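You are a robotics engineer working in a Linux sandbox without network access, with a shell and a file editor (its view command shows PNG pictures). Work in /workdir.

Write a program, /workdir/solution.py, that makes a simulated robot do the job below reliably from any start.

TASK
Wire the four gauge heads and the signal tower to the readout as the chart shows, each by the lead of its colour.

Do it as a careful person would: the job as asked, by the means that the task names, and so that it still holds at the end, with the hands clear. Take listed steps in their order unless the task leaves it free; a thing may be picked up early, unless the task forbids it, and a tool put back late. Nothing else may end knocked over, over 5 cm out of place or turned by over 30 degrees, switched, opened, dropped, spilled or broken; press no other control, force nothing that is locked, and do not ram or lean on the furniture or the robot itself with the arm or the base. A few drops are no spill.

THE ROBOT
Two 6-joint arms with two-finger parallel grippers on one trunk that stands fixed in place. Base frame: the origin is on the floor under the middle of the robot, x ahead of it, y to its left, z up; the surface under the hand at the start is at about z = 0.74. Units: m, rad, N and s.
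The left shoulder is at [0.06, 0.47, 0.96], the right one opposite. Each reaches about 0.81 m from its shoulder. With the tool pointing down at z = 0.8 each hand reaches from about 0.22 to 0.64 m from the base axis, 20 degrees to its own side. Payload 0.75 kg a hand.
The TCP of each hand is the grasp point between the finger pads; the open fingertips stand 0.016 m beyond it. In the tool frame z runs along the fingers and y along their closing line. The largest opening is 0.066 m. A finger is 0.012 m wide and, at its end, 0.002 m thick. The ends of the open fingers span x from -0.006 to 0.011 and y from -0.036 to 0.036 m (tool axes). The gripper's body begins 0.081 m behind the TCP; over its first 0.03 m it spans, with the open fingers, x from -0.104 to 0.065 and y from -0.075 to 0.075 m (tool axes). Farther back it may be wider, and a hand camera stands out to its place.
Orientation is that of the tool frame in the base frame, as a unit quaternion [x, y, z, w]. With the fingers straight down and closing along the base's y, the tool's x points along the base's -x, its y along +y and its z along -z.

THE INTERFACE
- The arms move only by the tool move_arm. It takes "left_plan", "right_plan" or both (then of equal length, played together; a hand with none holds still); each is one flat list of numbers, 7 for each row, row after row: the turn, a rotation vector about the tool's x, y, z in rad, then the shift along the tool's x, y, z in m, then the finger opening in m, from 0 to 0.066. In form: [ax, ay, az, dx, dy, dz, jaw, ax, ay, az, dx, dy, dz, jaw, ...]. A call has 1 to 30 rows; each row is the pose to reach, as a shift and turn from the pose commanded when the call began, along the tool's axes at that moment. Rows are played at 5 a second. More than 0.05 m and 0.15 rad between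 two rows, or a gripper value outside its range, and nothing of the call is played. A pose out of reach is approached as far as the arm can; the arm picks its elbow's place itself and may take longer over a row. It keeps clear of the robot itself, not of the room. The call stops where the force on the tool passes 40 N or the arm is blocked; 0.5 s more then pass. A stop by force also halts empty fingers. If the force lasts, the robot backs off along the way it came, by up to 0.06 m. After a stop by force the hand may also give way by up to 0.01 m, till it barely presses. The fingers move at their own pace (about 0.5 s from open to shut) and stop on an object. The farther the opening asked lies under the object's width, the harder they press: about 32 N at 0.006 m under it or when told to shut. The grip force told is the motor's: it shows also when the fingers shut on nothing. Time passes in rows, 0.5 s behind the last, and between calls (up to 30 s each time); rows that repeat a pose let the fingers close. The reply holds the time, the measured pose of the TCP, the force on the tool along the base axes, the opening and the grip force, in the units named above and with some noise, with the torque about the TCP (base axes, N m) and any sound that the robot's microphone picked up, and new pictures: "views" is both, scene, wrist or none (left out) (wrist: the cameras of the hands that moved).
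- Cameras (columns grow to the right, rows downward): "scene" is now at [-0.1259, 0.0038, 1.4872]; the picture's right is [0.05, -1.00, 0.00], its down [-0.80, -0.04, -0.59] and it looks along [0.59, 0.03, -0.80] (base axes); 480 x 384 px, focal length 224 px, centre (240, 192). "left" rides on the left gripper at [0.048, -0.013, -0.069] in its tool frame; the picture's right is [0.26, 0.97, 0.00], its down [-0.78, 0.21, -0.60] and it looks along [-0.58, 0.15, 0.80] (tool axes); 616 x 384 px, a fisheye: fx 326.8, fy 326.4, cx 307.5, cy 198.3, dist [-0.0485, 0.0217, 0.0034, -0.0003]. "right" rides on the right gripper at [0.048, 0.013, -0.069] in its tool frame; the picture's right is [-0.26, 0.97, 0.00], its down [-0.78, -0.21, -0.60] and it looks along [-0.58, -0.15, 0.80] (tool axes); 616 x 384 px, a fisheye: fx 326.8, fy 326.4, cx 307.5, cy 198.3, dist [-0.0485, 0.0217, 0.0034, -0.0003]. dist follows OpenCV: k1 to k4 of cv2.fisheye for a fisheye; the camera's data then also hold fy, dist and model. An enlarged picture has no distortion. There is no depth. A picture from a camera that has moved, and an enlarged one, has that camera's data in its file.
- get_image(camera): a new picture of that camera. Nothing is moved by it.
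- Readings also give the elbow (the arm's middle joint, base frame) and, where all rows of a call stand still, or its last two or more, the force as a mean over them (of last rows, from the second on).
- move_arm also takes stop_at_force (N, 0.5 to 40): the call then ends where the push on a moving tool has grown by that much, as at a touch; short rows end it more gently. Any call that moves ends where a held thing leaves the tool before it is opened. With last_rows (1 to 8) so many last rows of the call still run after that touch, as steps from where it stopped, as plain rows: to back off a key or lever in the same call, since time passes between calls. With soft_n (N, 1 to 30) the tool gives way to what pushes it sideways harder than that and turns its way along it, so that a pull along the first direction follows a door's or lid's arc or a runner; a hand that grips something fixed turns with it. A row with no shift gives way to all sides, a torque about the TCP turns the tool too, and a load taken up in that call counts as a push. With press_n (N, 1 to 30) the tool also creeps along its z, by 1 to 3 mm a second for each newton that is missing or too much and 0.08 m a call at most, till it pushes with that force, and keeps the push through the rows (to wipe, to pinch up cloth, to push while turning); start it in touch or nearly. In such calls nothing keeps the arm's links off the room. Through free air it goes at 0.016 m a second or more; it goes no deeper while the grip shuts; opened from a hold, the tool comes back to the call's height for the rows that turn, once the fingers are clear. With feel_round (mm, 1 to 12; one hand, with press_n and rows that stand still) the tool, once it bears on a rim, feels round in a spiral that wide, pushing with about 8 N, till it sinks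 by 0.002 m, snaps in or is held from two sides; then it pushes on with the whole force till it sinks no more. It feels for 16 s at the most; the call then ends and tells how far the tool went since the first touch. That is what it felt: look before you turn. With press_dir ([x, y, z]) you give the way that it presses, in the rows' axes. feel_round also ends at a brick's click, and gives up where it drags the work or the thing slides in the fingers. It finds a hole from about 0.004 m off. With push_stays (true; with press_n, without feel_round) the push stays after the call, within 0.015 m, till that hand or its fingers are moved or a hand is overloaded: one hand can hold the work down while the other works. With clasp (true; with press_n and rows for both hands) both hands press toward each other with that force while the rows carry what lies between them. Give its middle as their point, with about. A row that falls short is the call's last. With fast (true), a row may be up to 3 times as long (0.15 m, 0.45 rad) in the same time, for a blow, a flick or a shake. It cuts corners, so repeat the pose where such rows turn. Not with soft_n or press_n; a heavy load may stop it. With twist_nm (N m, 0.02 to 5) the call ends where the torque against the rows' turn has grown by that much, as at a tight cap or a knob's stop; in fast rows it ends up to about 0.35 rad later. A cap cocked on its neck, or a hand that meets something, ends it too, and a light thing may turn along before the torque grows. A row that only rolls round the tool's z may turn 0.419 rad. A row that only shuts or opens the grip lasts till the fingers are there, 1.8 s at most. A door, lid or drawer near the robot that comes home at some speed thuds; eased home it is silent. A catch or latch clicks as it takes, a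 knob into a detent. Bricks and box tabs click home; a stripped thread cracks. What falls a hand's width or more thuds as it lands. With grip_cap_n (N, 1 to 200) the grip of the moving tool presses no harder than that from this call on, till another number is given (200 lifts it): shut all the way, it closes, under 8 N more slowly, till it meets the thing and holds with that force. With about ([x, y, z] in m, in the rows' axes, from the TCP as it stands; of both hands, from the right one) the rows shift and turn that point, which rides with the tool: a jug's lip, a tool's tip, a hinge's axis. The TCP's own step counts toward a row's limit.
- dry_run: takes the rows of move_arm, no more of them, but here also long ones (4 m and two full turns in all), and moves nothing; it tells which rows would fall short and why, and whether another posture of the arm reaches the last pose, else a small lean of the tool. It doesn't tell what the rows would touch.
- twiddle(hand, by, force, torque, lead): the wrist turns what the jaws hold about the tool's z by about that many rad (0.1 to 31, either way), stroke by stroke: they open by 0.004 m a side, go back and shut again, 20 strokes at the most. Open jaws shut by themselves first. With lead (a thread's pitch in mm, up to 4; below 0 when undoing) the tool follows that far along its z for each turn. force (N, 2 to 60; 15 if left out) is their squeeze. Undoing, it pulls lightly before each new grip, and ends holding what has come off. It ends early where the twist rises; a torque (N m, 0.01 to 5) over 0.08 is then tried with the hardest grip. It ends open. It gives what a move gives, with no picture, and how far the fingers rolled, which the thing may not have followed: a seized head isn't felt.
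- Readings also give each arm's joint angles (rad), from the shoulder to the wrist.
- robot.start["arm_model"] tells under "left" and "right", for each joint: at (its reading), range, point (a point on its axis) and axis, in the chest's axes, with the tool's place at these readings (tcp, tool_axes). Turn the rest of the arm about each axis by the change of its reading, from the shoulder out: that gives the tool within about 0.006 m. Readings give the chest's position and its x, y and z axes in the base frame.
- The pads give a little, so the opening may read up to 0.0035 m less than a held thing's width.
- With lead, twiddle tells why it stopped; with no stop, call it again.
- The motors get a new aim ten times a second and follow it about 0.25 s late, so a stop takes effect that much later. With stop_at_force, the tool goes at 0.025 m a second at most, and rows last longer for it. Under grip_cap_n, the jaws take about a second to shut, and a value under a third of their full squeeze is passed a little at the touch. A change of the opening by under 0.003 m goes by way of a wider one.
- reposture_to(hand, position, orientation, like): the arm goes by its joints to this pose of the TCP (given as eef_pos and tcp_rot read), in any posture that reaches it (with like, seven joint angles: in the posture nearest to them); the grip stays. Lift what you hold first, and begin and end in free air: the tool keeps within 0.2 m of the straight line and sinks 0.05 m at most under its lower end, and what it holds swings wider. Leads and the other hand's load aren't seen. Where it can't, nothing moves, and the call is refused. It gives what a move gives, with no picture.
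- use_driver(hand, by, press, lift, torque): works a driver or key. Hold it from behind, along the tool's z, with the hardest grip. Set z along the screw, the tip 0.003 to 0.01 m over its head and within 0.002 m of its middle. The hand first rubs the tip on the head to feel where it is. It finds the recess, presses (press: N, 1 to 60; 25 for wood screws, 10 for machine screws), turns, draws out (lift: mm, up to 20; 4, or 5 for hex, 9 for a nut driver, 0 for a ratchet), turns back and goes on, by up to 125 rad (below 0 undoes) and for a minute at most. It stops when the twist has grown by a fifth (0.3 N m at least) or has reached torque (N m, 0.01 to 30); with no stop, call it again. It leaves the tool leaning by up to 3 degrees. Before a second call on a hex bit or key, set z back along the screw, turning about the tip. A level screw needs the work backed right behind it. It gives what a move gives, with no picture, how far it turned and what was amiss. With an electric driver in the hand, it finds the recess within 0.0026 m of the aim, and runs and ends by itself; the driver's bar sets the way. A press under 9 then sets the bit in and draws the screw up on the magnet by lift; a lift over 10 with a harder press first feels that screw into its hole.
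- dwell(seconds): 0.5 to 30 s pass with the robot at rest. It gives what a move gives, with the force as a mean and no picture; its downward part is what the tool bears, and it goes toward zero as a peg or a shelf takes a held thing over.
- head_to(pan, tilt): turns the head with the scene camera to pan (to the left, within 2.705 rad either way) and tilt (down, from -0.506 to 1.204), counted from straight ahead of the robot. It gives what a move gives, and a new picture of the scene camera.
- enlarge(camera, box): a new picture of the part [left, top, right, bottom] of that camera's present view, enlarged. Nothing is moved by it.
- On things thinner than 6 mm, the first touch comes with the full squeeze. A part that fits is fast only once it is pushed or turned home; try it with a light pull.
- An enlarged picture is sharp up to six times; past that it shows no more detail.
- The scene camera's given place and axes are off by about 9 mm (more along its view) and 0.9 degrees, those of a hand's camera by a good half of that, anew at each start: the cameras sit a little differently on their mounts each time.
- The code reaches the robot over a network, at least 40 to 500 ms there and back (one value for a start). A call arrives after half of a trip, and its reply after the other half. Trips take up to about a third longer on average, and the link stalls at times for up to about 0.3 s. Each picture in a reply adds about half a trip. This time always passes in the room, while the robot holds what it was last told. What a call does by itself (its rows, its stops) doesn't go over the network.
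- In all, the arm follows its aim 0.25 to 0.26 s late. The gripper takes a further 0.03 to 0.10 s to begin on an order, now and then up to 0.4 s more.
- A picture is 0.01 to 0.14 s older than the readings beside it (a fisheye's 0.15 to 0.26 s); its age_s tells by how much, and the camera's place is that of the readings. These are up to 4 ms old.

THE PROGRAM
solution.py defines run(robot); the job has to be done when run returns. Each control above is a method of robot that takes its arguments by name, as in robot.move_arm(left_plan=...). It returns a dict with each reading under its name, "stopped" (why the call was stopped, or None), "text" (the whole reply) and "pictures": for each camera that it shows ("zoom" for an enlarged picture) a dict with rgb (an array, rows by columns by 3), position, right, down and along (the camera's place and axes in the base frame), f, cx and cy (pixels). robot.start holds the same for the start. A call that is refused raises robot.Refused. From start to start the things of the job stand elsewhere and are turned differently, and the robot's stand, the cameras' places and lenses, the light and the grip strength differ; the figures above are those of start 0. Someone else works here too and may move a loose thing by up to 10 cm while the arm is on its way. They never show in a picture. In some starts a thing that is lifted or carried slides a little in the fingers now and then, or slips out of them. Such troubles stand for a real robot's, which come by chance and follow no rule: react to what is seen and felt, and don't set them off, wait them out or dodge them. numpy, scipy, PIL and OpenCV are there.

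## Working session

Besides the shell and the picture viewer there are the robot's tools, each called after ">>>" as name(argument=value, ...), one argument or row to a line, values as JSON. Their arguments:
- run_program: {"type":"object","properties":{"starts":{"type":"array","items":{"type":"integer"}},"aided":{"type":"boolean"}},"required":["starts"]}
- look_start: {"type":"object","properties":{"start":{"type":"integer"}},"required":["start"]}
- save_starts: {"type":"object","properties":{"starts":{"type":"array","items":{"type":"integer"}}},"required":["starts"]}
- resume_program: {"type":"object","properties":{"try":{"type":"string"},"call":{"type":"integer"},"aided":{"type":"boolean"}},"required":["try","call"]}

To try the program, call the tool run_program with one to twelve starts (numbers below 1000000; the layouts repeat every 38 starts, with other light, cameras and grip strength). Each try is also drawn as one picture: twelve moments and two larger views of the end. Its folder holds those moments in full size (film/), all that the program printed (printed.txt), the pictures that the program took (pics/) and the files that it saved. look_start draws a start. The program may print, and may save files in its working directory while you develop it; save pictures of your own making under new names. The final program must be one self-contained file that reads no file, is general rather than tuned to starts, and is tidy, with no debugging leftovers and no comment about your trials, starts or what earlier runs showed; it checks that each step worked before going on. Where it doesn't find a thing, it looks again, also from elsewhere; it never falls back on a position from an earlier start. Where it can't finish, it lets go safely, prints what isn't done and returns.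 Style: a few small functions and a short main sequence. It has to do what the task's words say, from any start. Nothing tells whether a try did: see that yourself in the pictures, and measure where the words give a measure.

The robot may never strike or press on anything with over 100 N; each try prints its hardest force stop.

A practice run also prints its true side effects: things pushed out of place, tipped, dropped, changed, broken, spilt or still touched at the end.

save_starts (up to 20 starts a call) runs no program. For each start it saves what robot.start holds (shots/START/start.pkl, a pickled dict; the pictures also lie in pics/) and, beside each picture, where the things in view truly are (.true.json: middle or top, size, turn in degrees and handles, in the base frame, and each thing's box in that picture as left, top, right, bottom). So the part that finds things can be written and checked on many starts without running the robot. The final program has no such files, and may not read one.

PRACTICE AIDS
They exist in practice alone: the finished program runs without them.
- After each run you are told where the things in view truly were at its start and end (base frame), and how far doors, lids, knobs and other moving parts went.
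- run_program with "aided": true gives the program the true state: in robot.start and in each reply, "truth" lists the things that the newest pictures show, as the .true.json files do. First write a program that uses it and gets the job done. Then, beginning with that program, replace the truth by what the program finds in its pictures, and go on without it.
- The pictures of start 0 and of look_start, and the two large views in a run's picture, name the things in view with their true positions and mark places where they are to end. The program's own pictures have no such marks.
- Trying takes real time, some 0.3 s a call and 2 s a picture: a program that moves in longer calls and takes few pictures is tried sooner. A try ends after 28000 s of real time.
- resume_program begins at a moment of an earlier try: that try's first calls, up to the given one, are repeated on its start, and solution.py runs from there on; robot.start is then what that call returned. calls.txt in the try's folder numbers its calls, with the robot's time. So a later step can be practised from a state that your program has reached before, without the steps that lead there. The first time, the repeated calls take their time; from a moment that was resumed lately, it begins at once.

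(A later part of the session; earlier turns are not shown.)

View /workdir/tmp/m.png

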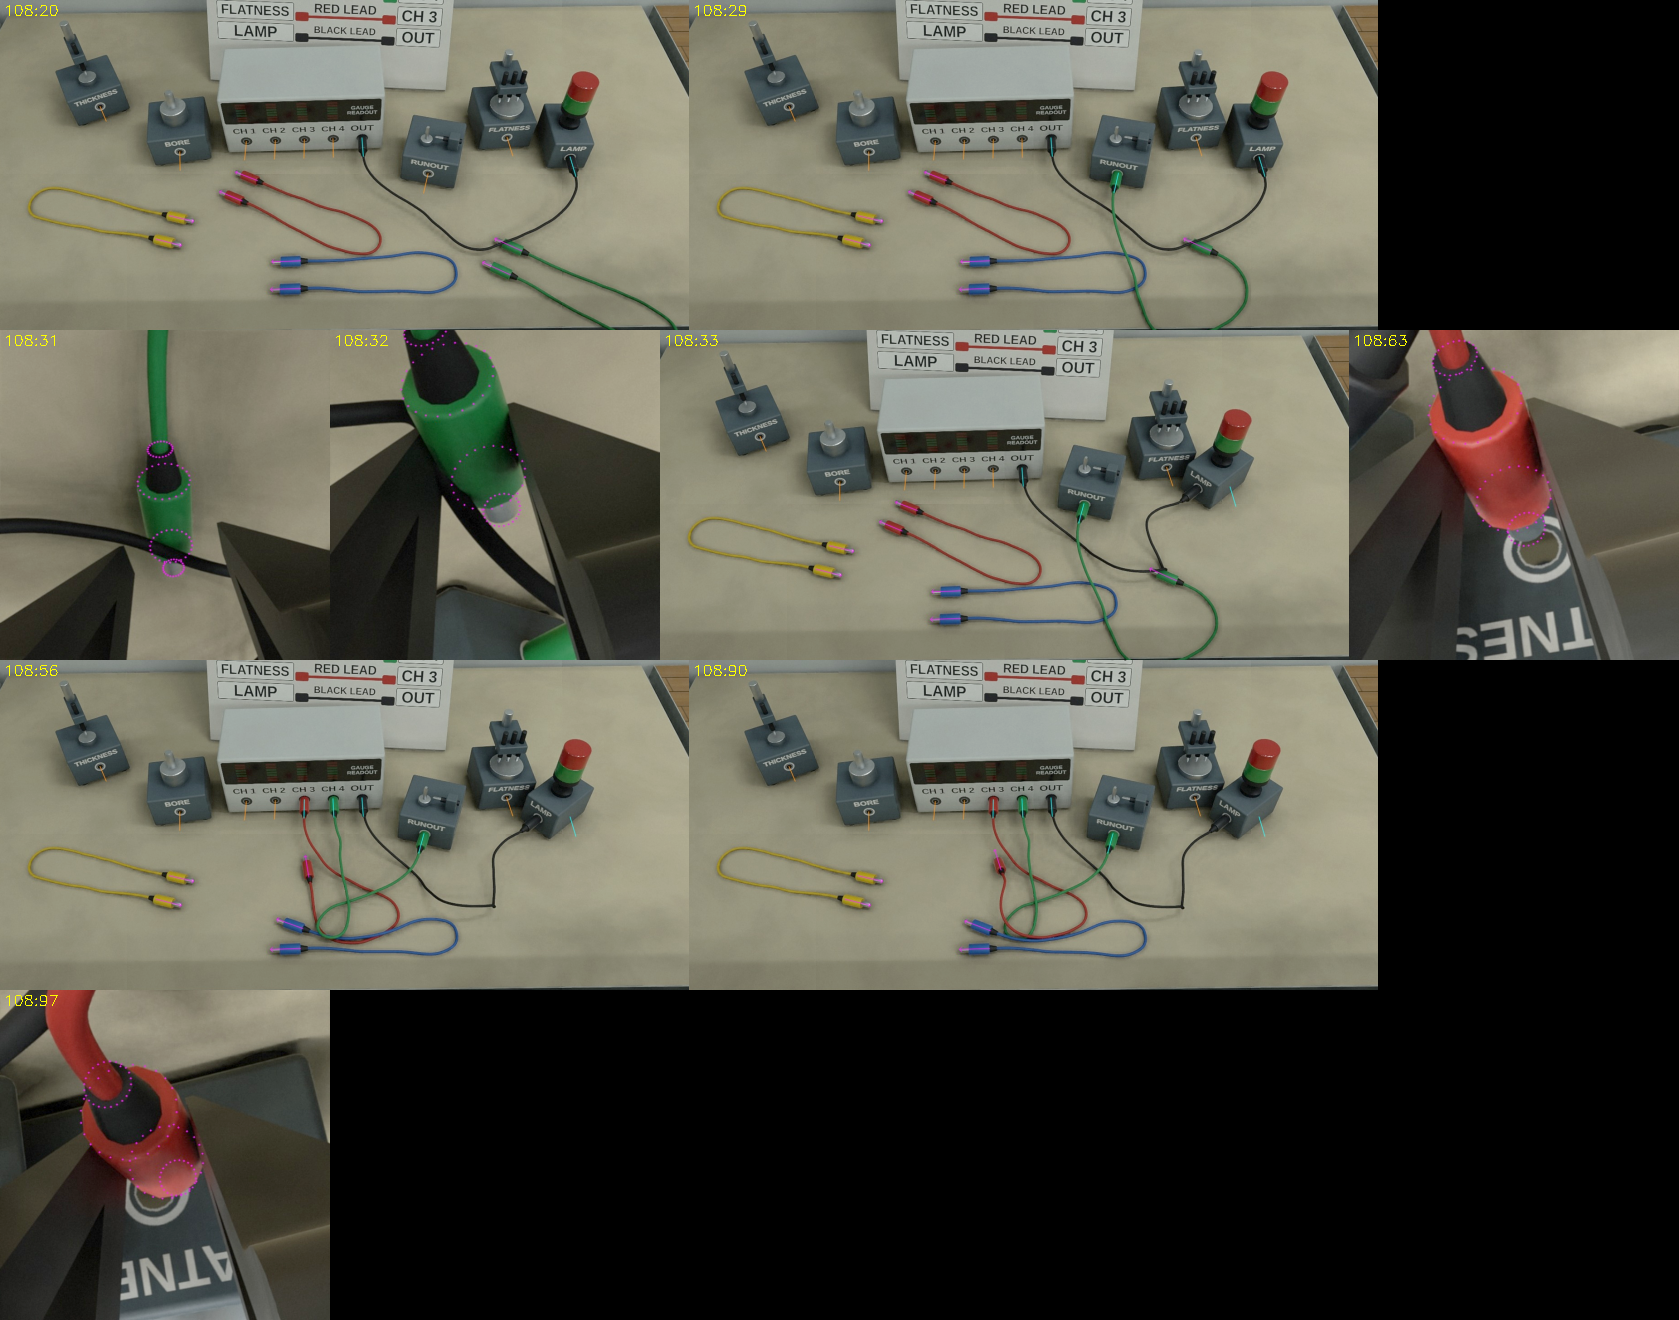

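```bash
cd /workdir; ls; wc -l src/*.py solution.py; cat build.sh
```

```text
__pycache__
an1.py
an10.py
an11.py
an12.py
an13.py
an14.py
an15.py
an16.py
an17.py
an18.py
an19.py
an2.py
an3.py
an4.py
an5.py
an6.py
an7.py
an8.py
an9.py
body1.py
body2.py
build.sh
cl.py
crop.py
dev.py
drift.py
e1.py
e2.py
e3.py
e4.py
e5.py
ed.py
ev.py
exp_arm.py
exp_arm2.py
exp_base.py
exp_kin.py
exp_lag.py
exp_press.py
exp_survey.py
fin.py
held.py
last.py
mkexp.py
mock.py
mont.py
ms.py
mv.sh
mv2.sh
pics
q.py
runs
seg.sh
sh.py
sh.sh
shots
shots.py
sm.sh
socks.py
solution.py
src
src_015
src_024
src_027
src_029
src_031
src_033
st.py
start0
sv.py
t0.py
t1.py
t10.py
t11.py
t12.py
t13.py
t14.py
t15.py
t2.py
t20.py
t21.py
t22.py
t23.py
t24.py
t25.py
t26.py
t27.py
t28.py
t29.py
t3.py
t30.py
t31.py
t32.py
t33.py
t34.py
t35.py
t36.py
t37.py
t38.py
t39.py
t4.py
t40.py
t41.py
t42.py
t43.py
t44.py
t45.py
t46.py
t47.py
t48.py
t49.py
t5.py
t50.py
t51.py
t6.py
t7.py
t8.py
t9.py
tmp
trace.py
whole.py
   117 src/a_geometry.py
   468 src/b_vision.py
   174 src/c_arm.py
    89 src/d_calibration.py
   245 src/e_bench.py
   242 src/f_plan.py
   237 src/g_job.py
   193 src/h_room.py
    47 src/i_main.py
  1948 solution.py
  3760 total
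#!/bin/bash
cd /workdir; if [ "$1" = final ]; then cat src/*.py > solution.py; else cat src/*.py trace.py > solution.py; fi; python3 -m py_compile solution.py; wc -l solution.py
```

```bash
cd /workdir; cat src/a_geometry.py src/b_vision.py
```

```text
"""Wires the gauge heads and the signal tower to the readout as the chart shows.

Poses are 4x4 matrices in the base frame. A socket's frame lies in its mouth, x pointing
inward. A plug's frame lies in its front face, x along the pin, so the two coincide once the
plug is home. A hand's frame lies between the fingertips, x away from its camera, z up the fingers.
"""
import itertools
import random
import re
from collections.abc import Callable
from contextlib import suppress
from dataclasses import dataclass, replace
from functools import cache

import cv2
import numpy as np
from scipy.optimize import least_squares, linear_sum_assignment
from scipy.spatial.transform import Rotation

TABLE_Z = 0.74
SOCKET_Z = TABLE_Z + 0.03
PIN, BODY, BOOT, CABLE = 0.013, 0.028, 0.010, 0.45
PLUG_RADIUS, PORT_PITCH = 0.00735, 0.046
PORT_RING = ((0.0091, -1),)                # (radius, +1 if lighter inside) on the readout
HEAD_RING = ((0.0086, 1), (0.0064, -1))    # the same on a gauge head or the tower
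HUES = {"red": 0, "yellow": 48, "green": 135, "blue": 218}
COLOURS = (*HUES, "black")
BLANK = (0, 255, 255)                      # a colour that nothing on the bench has

# Shapes are boxes, each (low corner, high corner) in the frame of the socket.
READOUT_SHAPE = ((0, -0.125, -0.03), (0.12, 0.125, 0.09))
PLUG_SHAPE = ((-0.05, -0.008, -0.008), (0, 0.008, 0.008))
LEAD_SHAPE = ((-0.08, -0.004, -0.03), (0, 0.004, 0.004))
LOW_HEAD = [((0, -0.044, -0.03), (0.089, 0.044, 0.04)), ((0.02, -0.04, 0), (0.07, 0.04, 0.064)),
            ((0.037, -0.008, 0), (0.053, 0.008, 0.085))]
TALL_HEAD = LOW_HEAD[:2] + [((0.022, -0.021, 0), (0.088, 0.021, 0.118))]
HEAD_MIDDLE = (0.045, 0, 0)
TOWER = [((0, -0.029, -0.03), (0.089, 0.029, 0.04)), ((0.027, -0.018, 0), (0.063, 0.018, 0.118))]


class Setback(Exception):
    """A step did not work; the job goes on from a fresh look."""


# ---------------------------------------------------------------- geometry

def frame(turn=(0, 0, 0), place=(0, 0, 0)):
    result = np.eye(4)
    result[:3, :3] = cv2.Rodrigues(np.asarray(turn, float))[0]
    result[:3, 3] = place
    return result


def pose(x=0.0, y=0.0, z=0.0, yaw=0.0, roll=0.0, tilt=0.0):
    """Angles in degrees; a positive tilt raises the x axis."""
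    turn = Rotation.from_euler("ZXY", [yaw, roll, -tilt], degrees=True)
    return frame(turn.as_rotvec(), (x, y, z))


def turn_of(matrix):
    return Rotation.from_matrix(matrix[:3, :3]).as_rotvec()


def yaw_of(matrix):
    return np.degrees(np.arctan2(matrix[1, 0], matrix[0, 0]))


def apply(matrix, points):
    return np.asarray(points) @ matrix[:3, :3].T + matrix[:3, 3]


def distance(a, b):
    return np.linalg.norm(a[:3, 3] - b[:3, 3])


def unit(vectors):
    return vectors / (np.linalg.norm(vectors, axis=-1, keepdims=True) + 1e-12)


def lattice(xs, ys, zs=(0.0,)):
    return np.array(list(itertools.product(xs, ys, zs)), float)


def circles(*sections):
    """Points on circles about the x axis, each given as (x, radius)."""
    angles = np.linspace(0, 2 * np.pi, 72, endpoint=False)
    return np.vstack([np.stack([np.full(72, x), r * np.cos(angles), r * np.sin(angles)], 1)
                      for x, r in sections])


def levelled(matrix):
    return pose(*matrix[:3, 3], yaw_of(matrix))


def middle_of(plug):
    return apply(plug, (-BODY / 2, 0, 0))


def between(start, end, step):
    """Evenly spaced poses after start, up to end."""
    turn, shift = turn_of(inverse(start) @ end), (inverse(start) @ end)[:3, 3]
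    count = int(max(np.linalg.norm(shift) / step, np.linalg.norm(turn) / 0.14)) + 1
    return [start @ frame(turn * k / count, shift * k / count) for k in range(1, count + 1)]


def clearance(points, boxes):
    """The least distance from points to boxes, each (pose, low corner, high corner); below 0 inside."""
    least, columns = np.inf, np.reshape(points, (-1, 3)).T.copy()
    for at, low, high in boxes:
        local = at[:3, :3].T @ (columns - at[:3, 3:])
        beyond = np.maximum(np.reshape(low, (3, 1)) - local, local - np.reshape(high, (3, 1)))
        gaps = np.linalg.norm(np.maximum(beyond, 0), axis=0) + np.minimum(beyond.max(0), 0)
        least = np.minimum(least, gaps.reshape(np.shape(points)[:-1]).min(-1))
    return least


inverse = np.linalg.inv


# ---------------------------------------------------------------- pictures

def given_pose(picture):
    result = frame(place=picture["position"])
    axes = np.array([picture["right"], picture["down"], picture["along"]]).T
    result[:3, :3] = Rotation.from_matrix(axes).as_matrix()
    return result


class View:
    """A picture with its lens and the pose of its camera."""

    def __init__(self, picture, camera):
        self.rgb = np.asarray(picture["rgb"], np.float32)
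        self.camera = camera
        self.focal = np.array([picture["f"], picture.get("fy", picture["f"])])
        self.centre = np.array([picture["cx"], picture["cy"]]) - 0.5
        self.fisheye = picture["dist"] if picture.get("model") == "fisheye" else None

    def stretch(self, angle):
        return np.polyval([*self.fisheye[::-1], 1], angle ** 2)

    def project(self, points):
        local = apply(inverse(self.camera), points)
        across, depth = local[..., :2], local[..., 2:]
        if self.fisheye is None:
            return self.centre + self.focal * across / np.maximum(depth, 1e-3)
        angle = np.arctan2(np.linalg.norm(across, axis=-1, keepdims=True), depth)
        return self.centre + self.focal * unit(across) * angle * self.stretch(angle)

    def rays(self, pixels):
        """Unit directions in the camera's frame."""
        flat = (np.asarray(pixels) - self.centre) / self.focal
        radius = np.linalg.norm(flat, axis=-1, keepdims=True)
        angle = np.arctan(radius)
        if self.fisheye is not None:
            for _ in range(8):
                angle = radius / self.stretch(angle)
        return np.concatenate([unit(flat) * np.sin(angle), np.cos(angle)], -1)

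    def on_level(self, pixel, z):
        ray = self.camera[:3, :3] @ self.rays(pixel)
        return self.camera[:3, 3] + ray * (z - self.camera[2, 3]) / min(ray[2], -1e-3)

    def plane(self, corner, right, down, size):
        """The picture as it lies on a plane; right and down are the steps of one pixel."""
        columns, rows = np.meshgrid(np.arange(size[0]), np.arange(size[1]))
        points = corner + columns[..., None] * np.array(right) + rows[..., None] * np.array(down)
        return cv2.remap(self.rgb, self.project(points).astype(np.float32), None, cv2.INTER_LINEAR)


def sample(image, pixels):
    return cv2.remap(image, pixels.astype(np.float32), None, cv2.INTER_LINEAR,
                     borderMode=cv2.BORDER_REPLICATE)


def blur(image, sigma):
    return cv2.GaussianBlur(image.astype(np.float32), (0, 0), sigma)


def ramp(values, zero, one):
    return np.clip((values - zero) / (one - zero), 0, 1).astype(np.float32)


def morph(mask, operation, size):
    kernel = cv2.getStructuringElement(cv2.MORPH_ELLIPSE, (size, size))
    return cv2.morphologyEx(mask.astype(np.uint8), operation, kernel) > 0


def blobs(mask):
    """The label image, and (label, left, top, width, height, area) of each connected part."""
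    count, labels, stats, _ = cv2.connectedComponentsWithStats(mask.astype(np.uint8))
    return labels, [(k, *stats[k]) for k in range(1, count)]


def likeness(rgb, colour):
    """From 0 to 1: how much each pixel looks like a lead of that colour."""
    hue, saturation, value = cv2.split(cv2.cvtColor(rgb, cv2.COLOR_RGB2HSV))
    strength = saturation * value / (value + 6)
    if colour == "black":
        return ramp(value / (np.percentile(value[::4, ::4], 93) + 1), 0.62, 0.2) * ramp(strength, 0.5, 0.33)
    off = np.abs((hue - HUES[colour] + 180) % 360 - 180)
    floor = 0.45 if colour == "yellow" else 0.33
    return ramp(strength, floor, floor + 0.28) * ramp(off, 32, 22)


# ---------------------------------------------------------------- fitting shapes to edges

def outline(view, at, corners, count=72):
    """Points round the silhouette of a convex shape, and their outward normals in the picture."""
    pixels = view.project(apply(at, corners))
    ring = cv2.convexHull(pixels.astype(np.float32), returnPoints=False).ravel()
    ring = np.append(ring, ring[0])
    walked = np.r_[0, np.cumsum(np.linalg.norm(np.diff(pixels[ring], axis=0), axis=1))]
    stops = np.linspace(0, walked[-1], count, endpoint=False)
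    points = np.stack([np.interp(stops, walked, corners[ring, k]) for k in range(3)], 1)
    pixels = view.project(apply(at, points))
    normals = unit((np.roll(pixels, -1, 0) - np.roll(pixels, 1, 0))[:, ::-1] * (1, -1))
    return points, normals * np.sign(np.sum(normals * (pixels - pixels.mean(0))))


def fall_across(field, pixels, steps):
    """By how much a field falls across each pixel; for a field of colours, any change counts."""
    fall = sample(field, pixels - steps) - sample(field, pixels + steps)
    return fall if field.ndim == 2 else np.linalg.norm(fall, axis=-1)


def search_shape(view, parts, guess, spread, scale):
    """The change of pose, in units of spread, that gives the most contrast across the outlines."""
    rng = np.random.default_rng(0)
    edges = [(*outline(view, guess, corners, 36), blur(field, max(0.6, 0.0005 * scale)))
             for corners, field in parts]
    best = np.zeros((1, 6))
    for width, count in ((1.2, 4000), (0.35, 1500), (0.12, 1000)):
        tries = best[np.arange(count) % len(best)] + rng.normal(0, width, (count, 6))
        tries[:len(best)] = best
        tries *= spread > 0
        turns = Rotation.from_rotvec(tries[:, :3] * spread[:3]).as_matrix()
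        score = -0.003 * np.sum(tries ** 2, 1)
        for points, normals, field in edges:
            moved = points @ turns.transpose(0, 2, 1) + (tries[:, 3:] * spread[3:])[:, None]
            contrast = fall_across(field, view.project(apply(guess, moved)), normals * max(1.2, 0.001 * scale))
            score += np.clip(contrast, -0.1, 0.6).mean(1) / len(edges)
        best = tries[np.argsort(-score)[:20]]
    return best[0]


def nearest_edges(field, pixels, normals, reach):
    """How far along each normal the field falls most steeply, and by how much it falls there."""
    steps = np.linspace(-reach, reach, 41)
    fall = fall_across(field, pixels[:, None] + normals[:, None] * steps[:, None], normals[:, None])
    peak = np.argmax(np.sqrt(np.maximum(fall, 0)) * (1 - 0.3 * (steps / reach) ** 2), 1)
    for _ in range(4):
        near = np.clip(peak[:, None] + (-1, 0, 1), 0, 40)
        peak = np.clip(peak + np.argmax(np.take_along_axis(fall, near, 1), 1) - 1, 0, 40)
    return steps[peak], fall[np.arange(len(peak)), peak] * (peak % 40 > 0)


def fit_shape(view, parts, guess, spread):
    """Fits convex parts, each (corners, field that is high inside it), near a guessed pose.

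    spread holds the doubt about the guess: three turns and three shifts in its own axes.
    Returns the pose and the share of the outline that lies on an edge.
    """
    spread = np.array(spread, float)
    scale = view.focal[0] / distance(view.camera, guess)
    tolerance = max(0.5, 0.00022 * scale)

    def placed(change):
        return guess @ frame(*np.split(change * spread, 2))

    change = search_shape(view, parts, guess, spread, scale)
    fields = [blur(field, max(0.5, 0.00008 * scale)) for _, field in parts]
    for reach in (0.0014, 0.001, 0.001, 0.0007, 0.0007, 0.0006, 0.0006):
        normal, pull, found = np.eye(6), -change, []
        for (corners, _), field in zip(parts, fields):
            points, normals = outline(view, placed(change), corners)
            pixels = view.project(apply(placed(change), points))
            miss, fall = nearest_edges(field, pixels, normals, max(2.0, reach * scale))
            nudged = [view.project(apply(placed(change + d), points)) for d in np.eye(6) * 1e-3]
            slopes = np.sum((np.array(nudged) - pixels) * normals, 2) * 1e3
            weight = np.clip(fall / 0.08 - 0.4, 0, 1) / (1 + (miss / tolerance) ** 2)
            weighted = slopes * weight / tolerance ** 2
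            normal, pull = normal + weighted @ slopes.T, pull + weighted @ miss
            found.append((fall > 0.05) & (np.abs(miss) < 1.6 * tolerance))
        change = change + np.linalg.solve(normal, pull)
    return placed(change), np.mean(found)


def fit_ring(view, ring, guess, spread):
    grey = view.rgb.mean(2)
    around = sample(grey, view.project(apply(guess, circles((0, 0.004), (0, 0.008), (0, 0.012))))[None])
    grey = grey / (np.percentile(around, 95) + 5)
    return fit_shape(view, [(circles((0, r)), sign * grey) for r, sign in ring], guess, spread)


def fit_plug(view, colour, guess, spread, before_dark=False):
    """before_dark: dark things may lie behind it, so that a black plug shows only by its sharp edges."""
    bevel = 0.0007
    body = circles((0, PLUG_RADIUS - bevel), (-bevel, PLUG_RADIUS),
                   (bevel - BODY, PLUG_RADIUS), (-BODY, PLUG_RADIUS - bevel))
    boot = circles((-BODY, 0.0051), (-BODY - BOOT, 0.0032))
    light = np.log(view.rgb + 12)
    field = dark = -0.6 * light.max(2)
    if colour != "black":
        field = likeness(view.rgb, colour)
    elif before_dark:
        field = 0.7 * (blur(light, 1.2) - blur(light, 10))
    return fit_shape(view, [(body, field), (boot, dark)], guess, spread)


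def fit_held_plug(view, colour, guess):
    """The pose of a plug that may have slid or pivoted between the fingers, or None."""
    best, most = None, 0.31
    for tilt, doubt in ((0, 1), (0, 2.5), (10, 2.5), (-10, 2.5), (20, 2.5)):
        spread = (0, 0.07 * doubt, 0.03, 0.003 * doubt, 0.001, 0.002 * doubt)
        at, found = fit_plug(view, colour, guess @ pose(-0.02, tilt=tilt) @ pose(0.02), spread, True)
        if found - 0.04 * (doubt > 1) > most:
            best, most = at, found - 0.04 * (doubt > 1)
        if most > 0.75:
            break
    return best


def caught_on(view, colour, at):
    """Where along a held plug another lead lies on it, or None."""
    sections = ((-BODY - BOOT, -BODY - 0.002, 0.004), (-BODY, 0, PLUG_RADIUS), (0, PIN - 0.001, 0.004))
    points = np.vstack([lattice(np.arange(rear, front, 0.0005), radius * np.linspace(-0.5, 0.5, 5), (0.85 * radius,))
                        for rear, front, radius in sections])
    rgb, x = sample(view.rgb, view.project(apply(at, points))[None]), points[:, 0]
    foreign = np.max([likeness(rgb, other)[0] for other in HUES if other != colour], 0)
    if colour != "black" and (inverse(at) @ view.camera)[0, 3] < -BODY:
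        dark = rgb[0].max(1) < 1.6 * np.percentile(rgb[0, x < -BODY].max(1), 35) + 6
        foreign += 0.6 * (dark & (x > -BODY) & (likeness(rgb, colour)[0] < 0.2))
    return np.average(x, weights=foreign) if foreign.mean() > 0.03 else None


# ---------------------------------------------------------------- sockets, labels and the chart

@dataclass(eq=False)
class Socket:
    at: np.ndarray
    ring: tuple
    label: np.ndarray
    shape: list
    colour: str = ""
    done: bool = False
    lost: bool = False             # it may have moved since it was last seen
    word: np.ndarray = None        # its name on the chart
    origin: np.ndarray = None      # where it stood at first
    patience: int = 7              # how many more times it may be moved

    def named_in(self, label):
        return 0.5 if self.word is None else word_match(self.word, label)


def ring_marks(view):
    """(kind of ring, middle pixel, long diameter) of all that is shaped like a socket's ring."""
    grey = blur(view.rgb.mean(2), 0.5)
    ground = cv2.medianBlur(np.clip(grey, 0, 255).astype(np.uint8), 61) + 2.0
    ratio = cv2.resize(grey / ground, None, fx=2, fy=2, interpolation=cv2.INTER_CUBIC)
    masks = [(HEAD_RING, ratio > level) for level in (1.5, 1.25, 1.8, 1.05, 0.85)]
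    masks += [(PORT_RING, ratio < level) for level in (0.7, 0.55, 0.85)]
    marks = []
    for ring, mask in masks:
        contours, links = cv2.findContours(mask.astype(np.uint8), cv2.RETR_CCOMP, cv2.CHAIN_APPROX_NONE)
        for k, contour in enumerate(contours):
            if links[0, k, 3] >= 0 or not 45 < len(contour) < 400:
                continue
            middle, (short, long), angle = cv2.fitEllipse(contour)
            local = (contour[:, 0] - middle) @ frame((0, 0, np.radians(angle)))[:2, :2]
            if not short > 0.3 * long or np.std(np.linalg.norm(2 * local / (short, long), axis=1)) > 0.05:
                continue
            pixel = np.array(middle) / 2 - 0.25
            if all(np.linalg.norm(pixel - other) > 5 or long / 2 > 1.2 * size for _, other, size in marks):
                marks.append((ring, pixel, long / 2))
    return marks


def word_image(ink):
    """The letters in a patch of ink, levelled and scaled to one size; None if there are none."""
    ink = np.clip(ink / (np.percentile(ink, 99) + 1e-6), 0, 1).astype(np.float32)
    labels, parts = blobs(ink > 0.5)
    letters = np.isin(labels, [k for k, x, y, w, h, area in parts
                               if h >= 12 and area > 0.2 * w * h and min(x, y) > 0
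                               and x + w < ink.shape[1] and y + h < ink.shape[0]])
    rows, columns = np.nonzero(letters)
    if len(rows) < 430:
        return None
    slope = min(np.linspace(-0.3, 0.3, 61),
                key=lambda s: np.ptp(np.percentile(rows - s * columns, (3, 97))))
    top, bottom = np.percentile(rows - slope * columns, (2, 98))
    left, right = np.percentile(columns, (0.3, 99.7))
    x, y = np.meshgrid(left + (right - left) * np.linspace(-0.03, 1.03, 120),
                       top + (bottom - top) * np.linspace(-0.1, 1.1, 24))
    return blur(sample(ink, np.dstack([x, y + slope * x])), 1.0)


def word_match(word, label):
    """How well a word of the chart fits into a label, at the place, width and slope that suit it best."""
    fits = []
    for slope in np.linspace(-0.15, 0.15, 7):
        shear = np.array([[1, 0, 0], [slope, 1, -slope * label.shape[1] / 2]])
        level = cv2.warpAffine(label, shear, label.shape[::-1], flags=cv2.WARP_INVERSE_MAP | cv2.INTER_LINEAR)
        for width in np.geomspace(58, min(label.shape[1], 160), 25).astype(int):
            scores = cv2.matchTemplate(level, cv2.resize(word, (width, len(word))), cv2.TM_CCOEFF_NORMED)
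            _, score, _, (left, top) = cv2.minMaxLoc(scores)
            fits.append((score, shear @ [[width / word.shape[1], 0, left], [0, 1, top], [0, 0, 1]]))
    score, warp = max(fits, key=lambda fit: fit[0])
    with suppress(cv2.error):
        if score > 0.65:
            score = cv2.findTransformECC(word, label, warp.astype(np.float32), cv2.MOTION_AFFINE,
                                         (cv2.TERM_CRITERIA_COUNT, 15, 0), None, 1)[0]
    return score


def read_label(view, at, ring):
    """The lettering above a socket, as seen from straight ahead."""
    half, step = (0.025 if ring is PORT_RING else 0.05), 0.0005
    grey = view.plane(apply(at, (0, half, 0.036)), -step * at[:3, 1], (0, 0, -step),
                      (int(2 * half / step), 58)).mean(2)
    operation = cv2.MORPH_BLACKHAT if ring is PORT_RING else cv2.MORPH_TOPHAT
    return blur(cv2.morphologyEx(grey, operation, np.ones((13, 13), np.uint8)), 1.0)


def shape_behind(view, at):
    """The shape of a socket's device, by what stands on its housing: a lamp, a black probe or neither."""
    lamp, probe, housing = (sample(view.rgb, view.project(apply(at, points))[None]) for points in (
        lattice((0.045,), (-0.008, 0, 0.008), np.linspace(0.06, 0.11, 8)),
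        lattice((0.04,), np.linspace(-0.006, 0.006, 13), (0.09, 0.094, 0.098)),
        lattice((0.005, 0.01), (-0.025, -0.02, 0.02, 0.025), (0.04,))))
    if sum(likeness(lamp, colour).mean() for colour in ("red", "green")) > 0.5:
        return TOWER
    return TALL_HEAD if np.percentile(probe.max(2), 15) < 0.52 * np.median(housing.max(2)) else LOW_HEAD


def find_sockets(view):
    """The empty sockets that show clearly, from left to right."""
    fits, sockets = [], []
    for ring, pixel, diameter in ring_marks(view):
        place = view.on_level(pixel, SOCKET_Z)
        size = diameter / view.focal[0] * np.linalg.norm(place - view.camera[:3, 3])
        if 0.014 < size < 0.025 and 0.3 < place[0] < 0.8 and abs(place[1]) < 0.7:
            fits += [(*fit_ring(view, ring, pose(*place, yaw), (0, 0, 0.25, 0.001, 0.001, 0)), ring)
                     for yaw in (-20, 20)]
    for at, found, ring in sorted(fits, key=lambda fit: -fit[1]):
        hole = sample(view.rgb, view.project(apply(at, circles((0, 0.003))))[None])
        if (found > 0.72 and abs(yaw_of(at)) < 80 and all(distance(at, other.at) > 0.02 for other in sockets)
                and (hole.mean() < 60 or all(likeness(hole, colour).mean() < 0.5 for colour in HUES))):
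            sockets.append(Socket(at, ring, read_label(view, at, ring), shape_behind(view, at)))
    return sorted(sockets, key=lambda socket: -socket.at[1, 3])


def see_seated(view, head):
    """Whether a head shows with its plug in; follows it if its lead has pulled it round."""
    for yaw in sorted(range(-70, 71, 10), key=abs):
        guess = head.at @ pose(*HEAD_MIDDLE, yaw) @ inverse(pose(*HEAD_MIDDLE))
        at, found = fit_plug(view, head.colour, guess, (0, 0, 0.1, 0.005, 0.005, 0))
        if found > 0.38 and head.named_in(read_label(view, at, head.ring)) > 0.75:
            head.at = at if distance(at, head.at) > 0.008 else head.at
            return True
    return False


def facing(left, right):
    """The pose midway between two sockets of one face."""
    (x, y, _), middle = (left.at - right.at)[:3, 3], (left.at + right.at)[:3, 3] / 2
    return left.at if left is right else pose(*middle, np.degrees(np.arctan2(-x, y)))


def find_ports(view, sockets):
    """The readout's row of sockets, filled in where a lead covers a part of a ring."""
    rings = [socket for socket in sockets if socket.ring is PORT_RING]
    pairs = [(a, b) for a, b in zip(rings, rings[1:]) if abs(distance(a.at, b.at) - PORT_PITCH) < 0.006]
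    if not pairs:
        return []
    left, right = pairs[len(pairs) // 2]
    fits = [fit_ring(view, PORT_RING, facing(left, right) @ pose(y=-k * distance(left.at, right.at)),
                     (0, 0, 0.02, 0.002, 0.002, 0)) for k in np.arange(-3.5, 4)]
    row = max((fits[k:k + len(COLOURS)] for k in range(4)), key=lambda row: sum(found for _, found in row))
    return [Socket(at, PORT_RING, read_label(view, at, PORT_RING), [READOUT_SHAPE])
            for at, found in row if found > 0.5]


def chart_word(grey, end, length, span):
    """The word beside one end of a drawn lead; span is how far it may reach, in lead lengths."""
    x, y = np.meshgrid(np.arange(*sorted((0, span)), 0.004), np.arange(-0.16, 0.12, 0.004))
    patch = blur(sample(grey, end + x[..., None] * length + y[..., None] * (0, length[0])), 1.2)
    ink = cv2.morphologyEx(patch, cv2.MORPH_BLACKHAT, np.ones((21, 21), np.uint8))
    for line in ((1, 41), (41, 1)):
        ink -= cv2.morphologyEx(ink, cv2.MORPH_OPEN, np.ones(line, np.uint8))
    return word_image(cv2.morphologyEx(ink, cv2.MORPH_OPEN, np.ones((3, 3), np.uint8)))


def read_chart(view, readout):
    """For each colour whose row shows: the words at the two ends of its drawn lead."""
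    step = 0.0008
    rgb = view.plane(apply(readout, (0.2, 0.4, 0.36)), -step * readout[:3, 1], (0, 0, -step), (1000, 500))
    grey, rows = rgb.mean(2), {}
    for colour in COLOURS:
        mask = morph(likeness(rgb, colour) > 0.5, cv2.MORPH_OPEN, 3)
        labels, parts = blobs(mask)
        for k, _, _, width, height, area in parts:
            if not (100 < width < 280 and height < 0.45 * width and area < 0.08 * width ** 2):
                continue
            knobs, ends = blobs(morph(labels == k, cv2.MORPH_OPEN, 11))
            ends = sorted(tuple(np.argwhere(knobs == end[0]).mean(0)[::-1]) for end in ends)
            if len(ends) != 2 or ends[1][0] - ends[0][0] < 0.7 * width:
                continue
            middle, length = np.mean(ends, 0), 1.15 * np.subtract(ends[1], ends[0])
            words = (chart_word(grey, middle - length / 2, length, -0.85),
                     chart_word(grey, middle + length / 2, length, 0.47))
            if all(word is not None for word in words):
                rows[colour] = words
    return rows


# ---------------------------------------------------------------- leads on the bench

class TopView:
    """Where each colour of lead shows on the bench, from above, at a pixel a millimetre."""

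    CORNER = np.array([0.1, -0.7, TABLE_Z + PLUG_RADIUS])

    def __init__(self, view, boxes):
        rgb = view.plane(self.CORNER, (0.001, 0, 0), (0, 0.001, 0), (700, 1400))
        hidden = np.zeros(rgb.shape[:2], np.uint8)
        eye = view.camera[:3, 3]
        for at, low, high in boxes:
            rays = apply(at, lattice(*zip(low, high))) - eye
            shadow = eye + rays * (self.CORNER[2] - eye[2]) / np.minimum(rays[:, 2:], -0.01)
            cv2.fillConvexPoly(hidden, cv2.convexHull(self.pixels(shadow).astype(np.int32)), 1)
        middle = rgb[350:1050:4, 120:380:4].reshape(-1, 3)
        wood = np.median(middle[middle[:, 0] >= 0.6 * np.percentile(middle[:, 0], 97)], 0) + 1
        red, green, blue = cv2.split((blur(rgb, 0.8) + 2) / wood)
        self.bare = ramp(np.abs(np.log(blue / red)), 0.2, 0.1) * ramp(green, 0.2, 0.3)
        labels, parts = blobs(morph(morph(self.bare > 0.5, cv2.MORPH_OPEN, 5), cv2.MORPH_CLOSE, 9))
        self.inland = morph(np.isin(labels, [part[0] for part in parts if part[5] > 9000]), cv2.MORPH_CLOSE, 51)
        self.maps = {colour: likeness(rgb, colour) for colour in HUES}
        plain, light = (1 - np.max(list(self.maps.values()), 0)) * (hidden == 0), np.max([red, green, blue], 0)
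        thin = light / cv2.morphologyEx(np.minimum(light, 1.1), cv2.MORPH_CLOSE, np.ones((9, 9)))
        grey, lines = (1 - self.bare) * plain, ramp(thin, 0.7, 0.5) * cv2.erode(plain, np.ones((7, 7)))
        self.maps["black"] = np.maximum(grey * ramp(green, 0.65, 0.5), lines)
        self.metal = grey * ramp(green, 0.45, 0.6)
        self.clutter = np.max(list(self.maps.values()), 0)

    def pixels(self, points):
        return (points[..., :2] - self.CORNER[:2]) * 1000

    def mean(self, image, at, points):
        return float(sample(image, self.pixels(apply(at, points))[None]).mean())

    def plug_scores(self, colour, middles, yaw):
        own, turn = self.maps[colour], pose(yaw=yaw)[:2, :2]
        pattern = ((own, 1.0, range(-12, 13, 4), (-6, -3, 3, 6)),
                   (own, -0.5, range(-12, 13, 6), (-11, 11)),
                   (own, -0.3, (-21, -18, 18, 21), (-8, 8)),
                   (own, -0.4, (19, 22, 25), (-1, 1)),
                   (self.bare, 0.5, range(-24, 25, 12), (-13, 13)),
                   (self.metal, 0.3, (17, 20, 23), (-1, 1)),
                   (self.maps["black"], 0.3, (-22, -20, -18), (-2, 0, 2)),
                   (own, 0.2, (-34, -31, -28), (0,)))
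        return sum(weight * sample(image, middles[:, None] + lattice(xs, ys)[:, :2] @ turn.T).mean(1)
                   for image, weight, xs, ys in pattern)

    def plugs(self, colour, least):
        """Poses of the plugs of one colour that score at least that much, the clearest first."""
        thick = morph(morph(self.maps[colour] > 0.4, cv2.MORPH_CLOSE, 7), cv2.MORPH_OPEN, 7)
        middles = np.argwhere(thick & (self.inland | (colour != "black")))[:30000, ::-1]
        if not len(middles):
            return []
        yaws = np.arange(-180, 180, 5)
        scores = np.array([self.plug_scores(colour, middles, yaw) for yaw in yaws])
        found = []
        while scores.max() > least:
            turn, k = np.unravel_index(scores.argmax(), scores.shape)
            found.append(pose(*(self.CORNER + (*middles[k] / 1000, 0)), yaws[turn]) @ pose(BODY / 2))
            scores[:, np.linalg.norm(middles - middles[k], axis=1) < 14] = 0
        return found


@dataclass(eq=False)
class Plug:
    at: np.ndarray
    colour: str
    top: TopView
```

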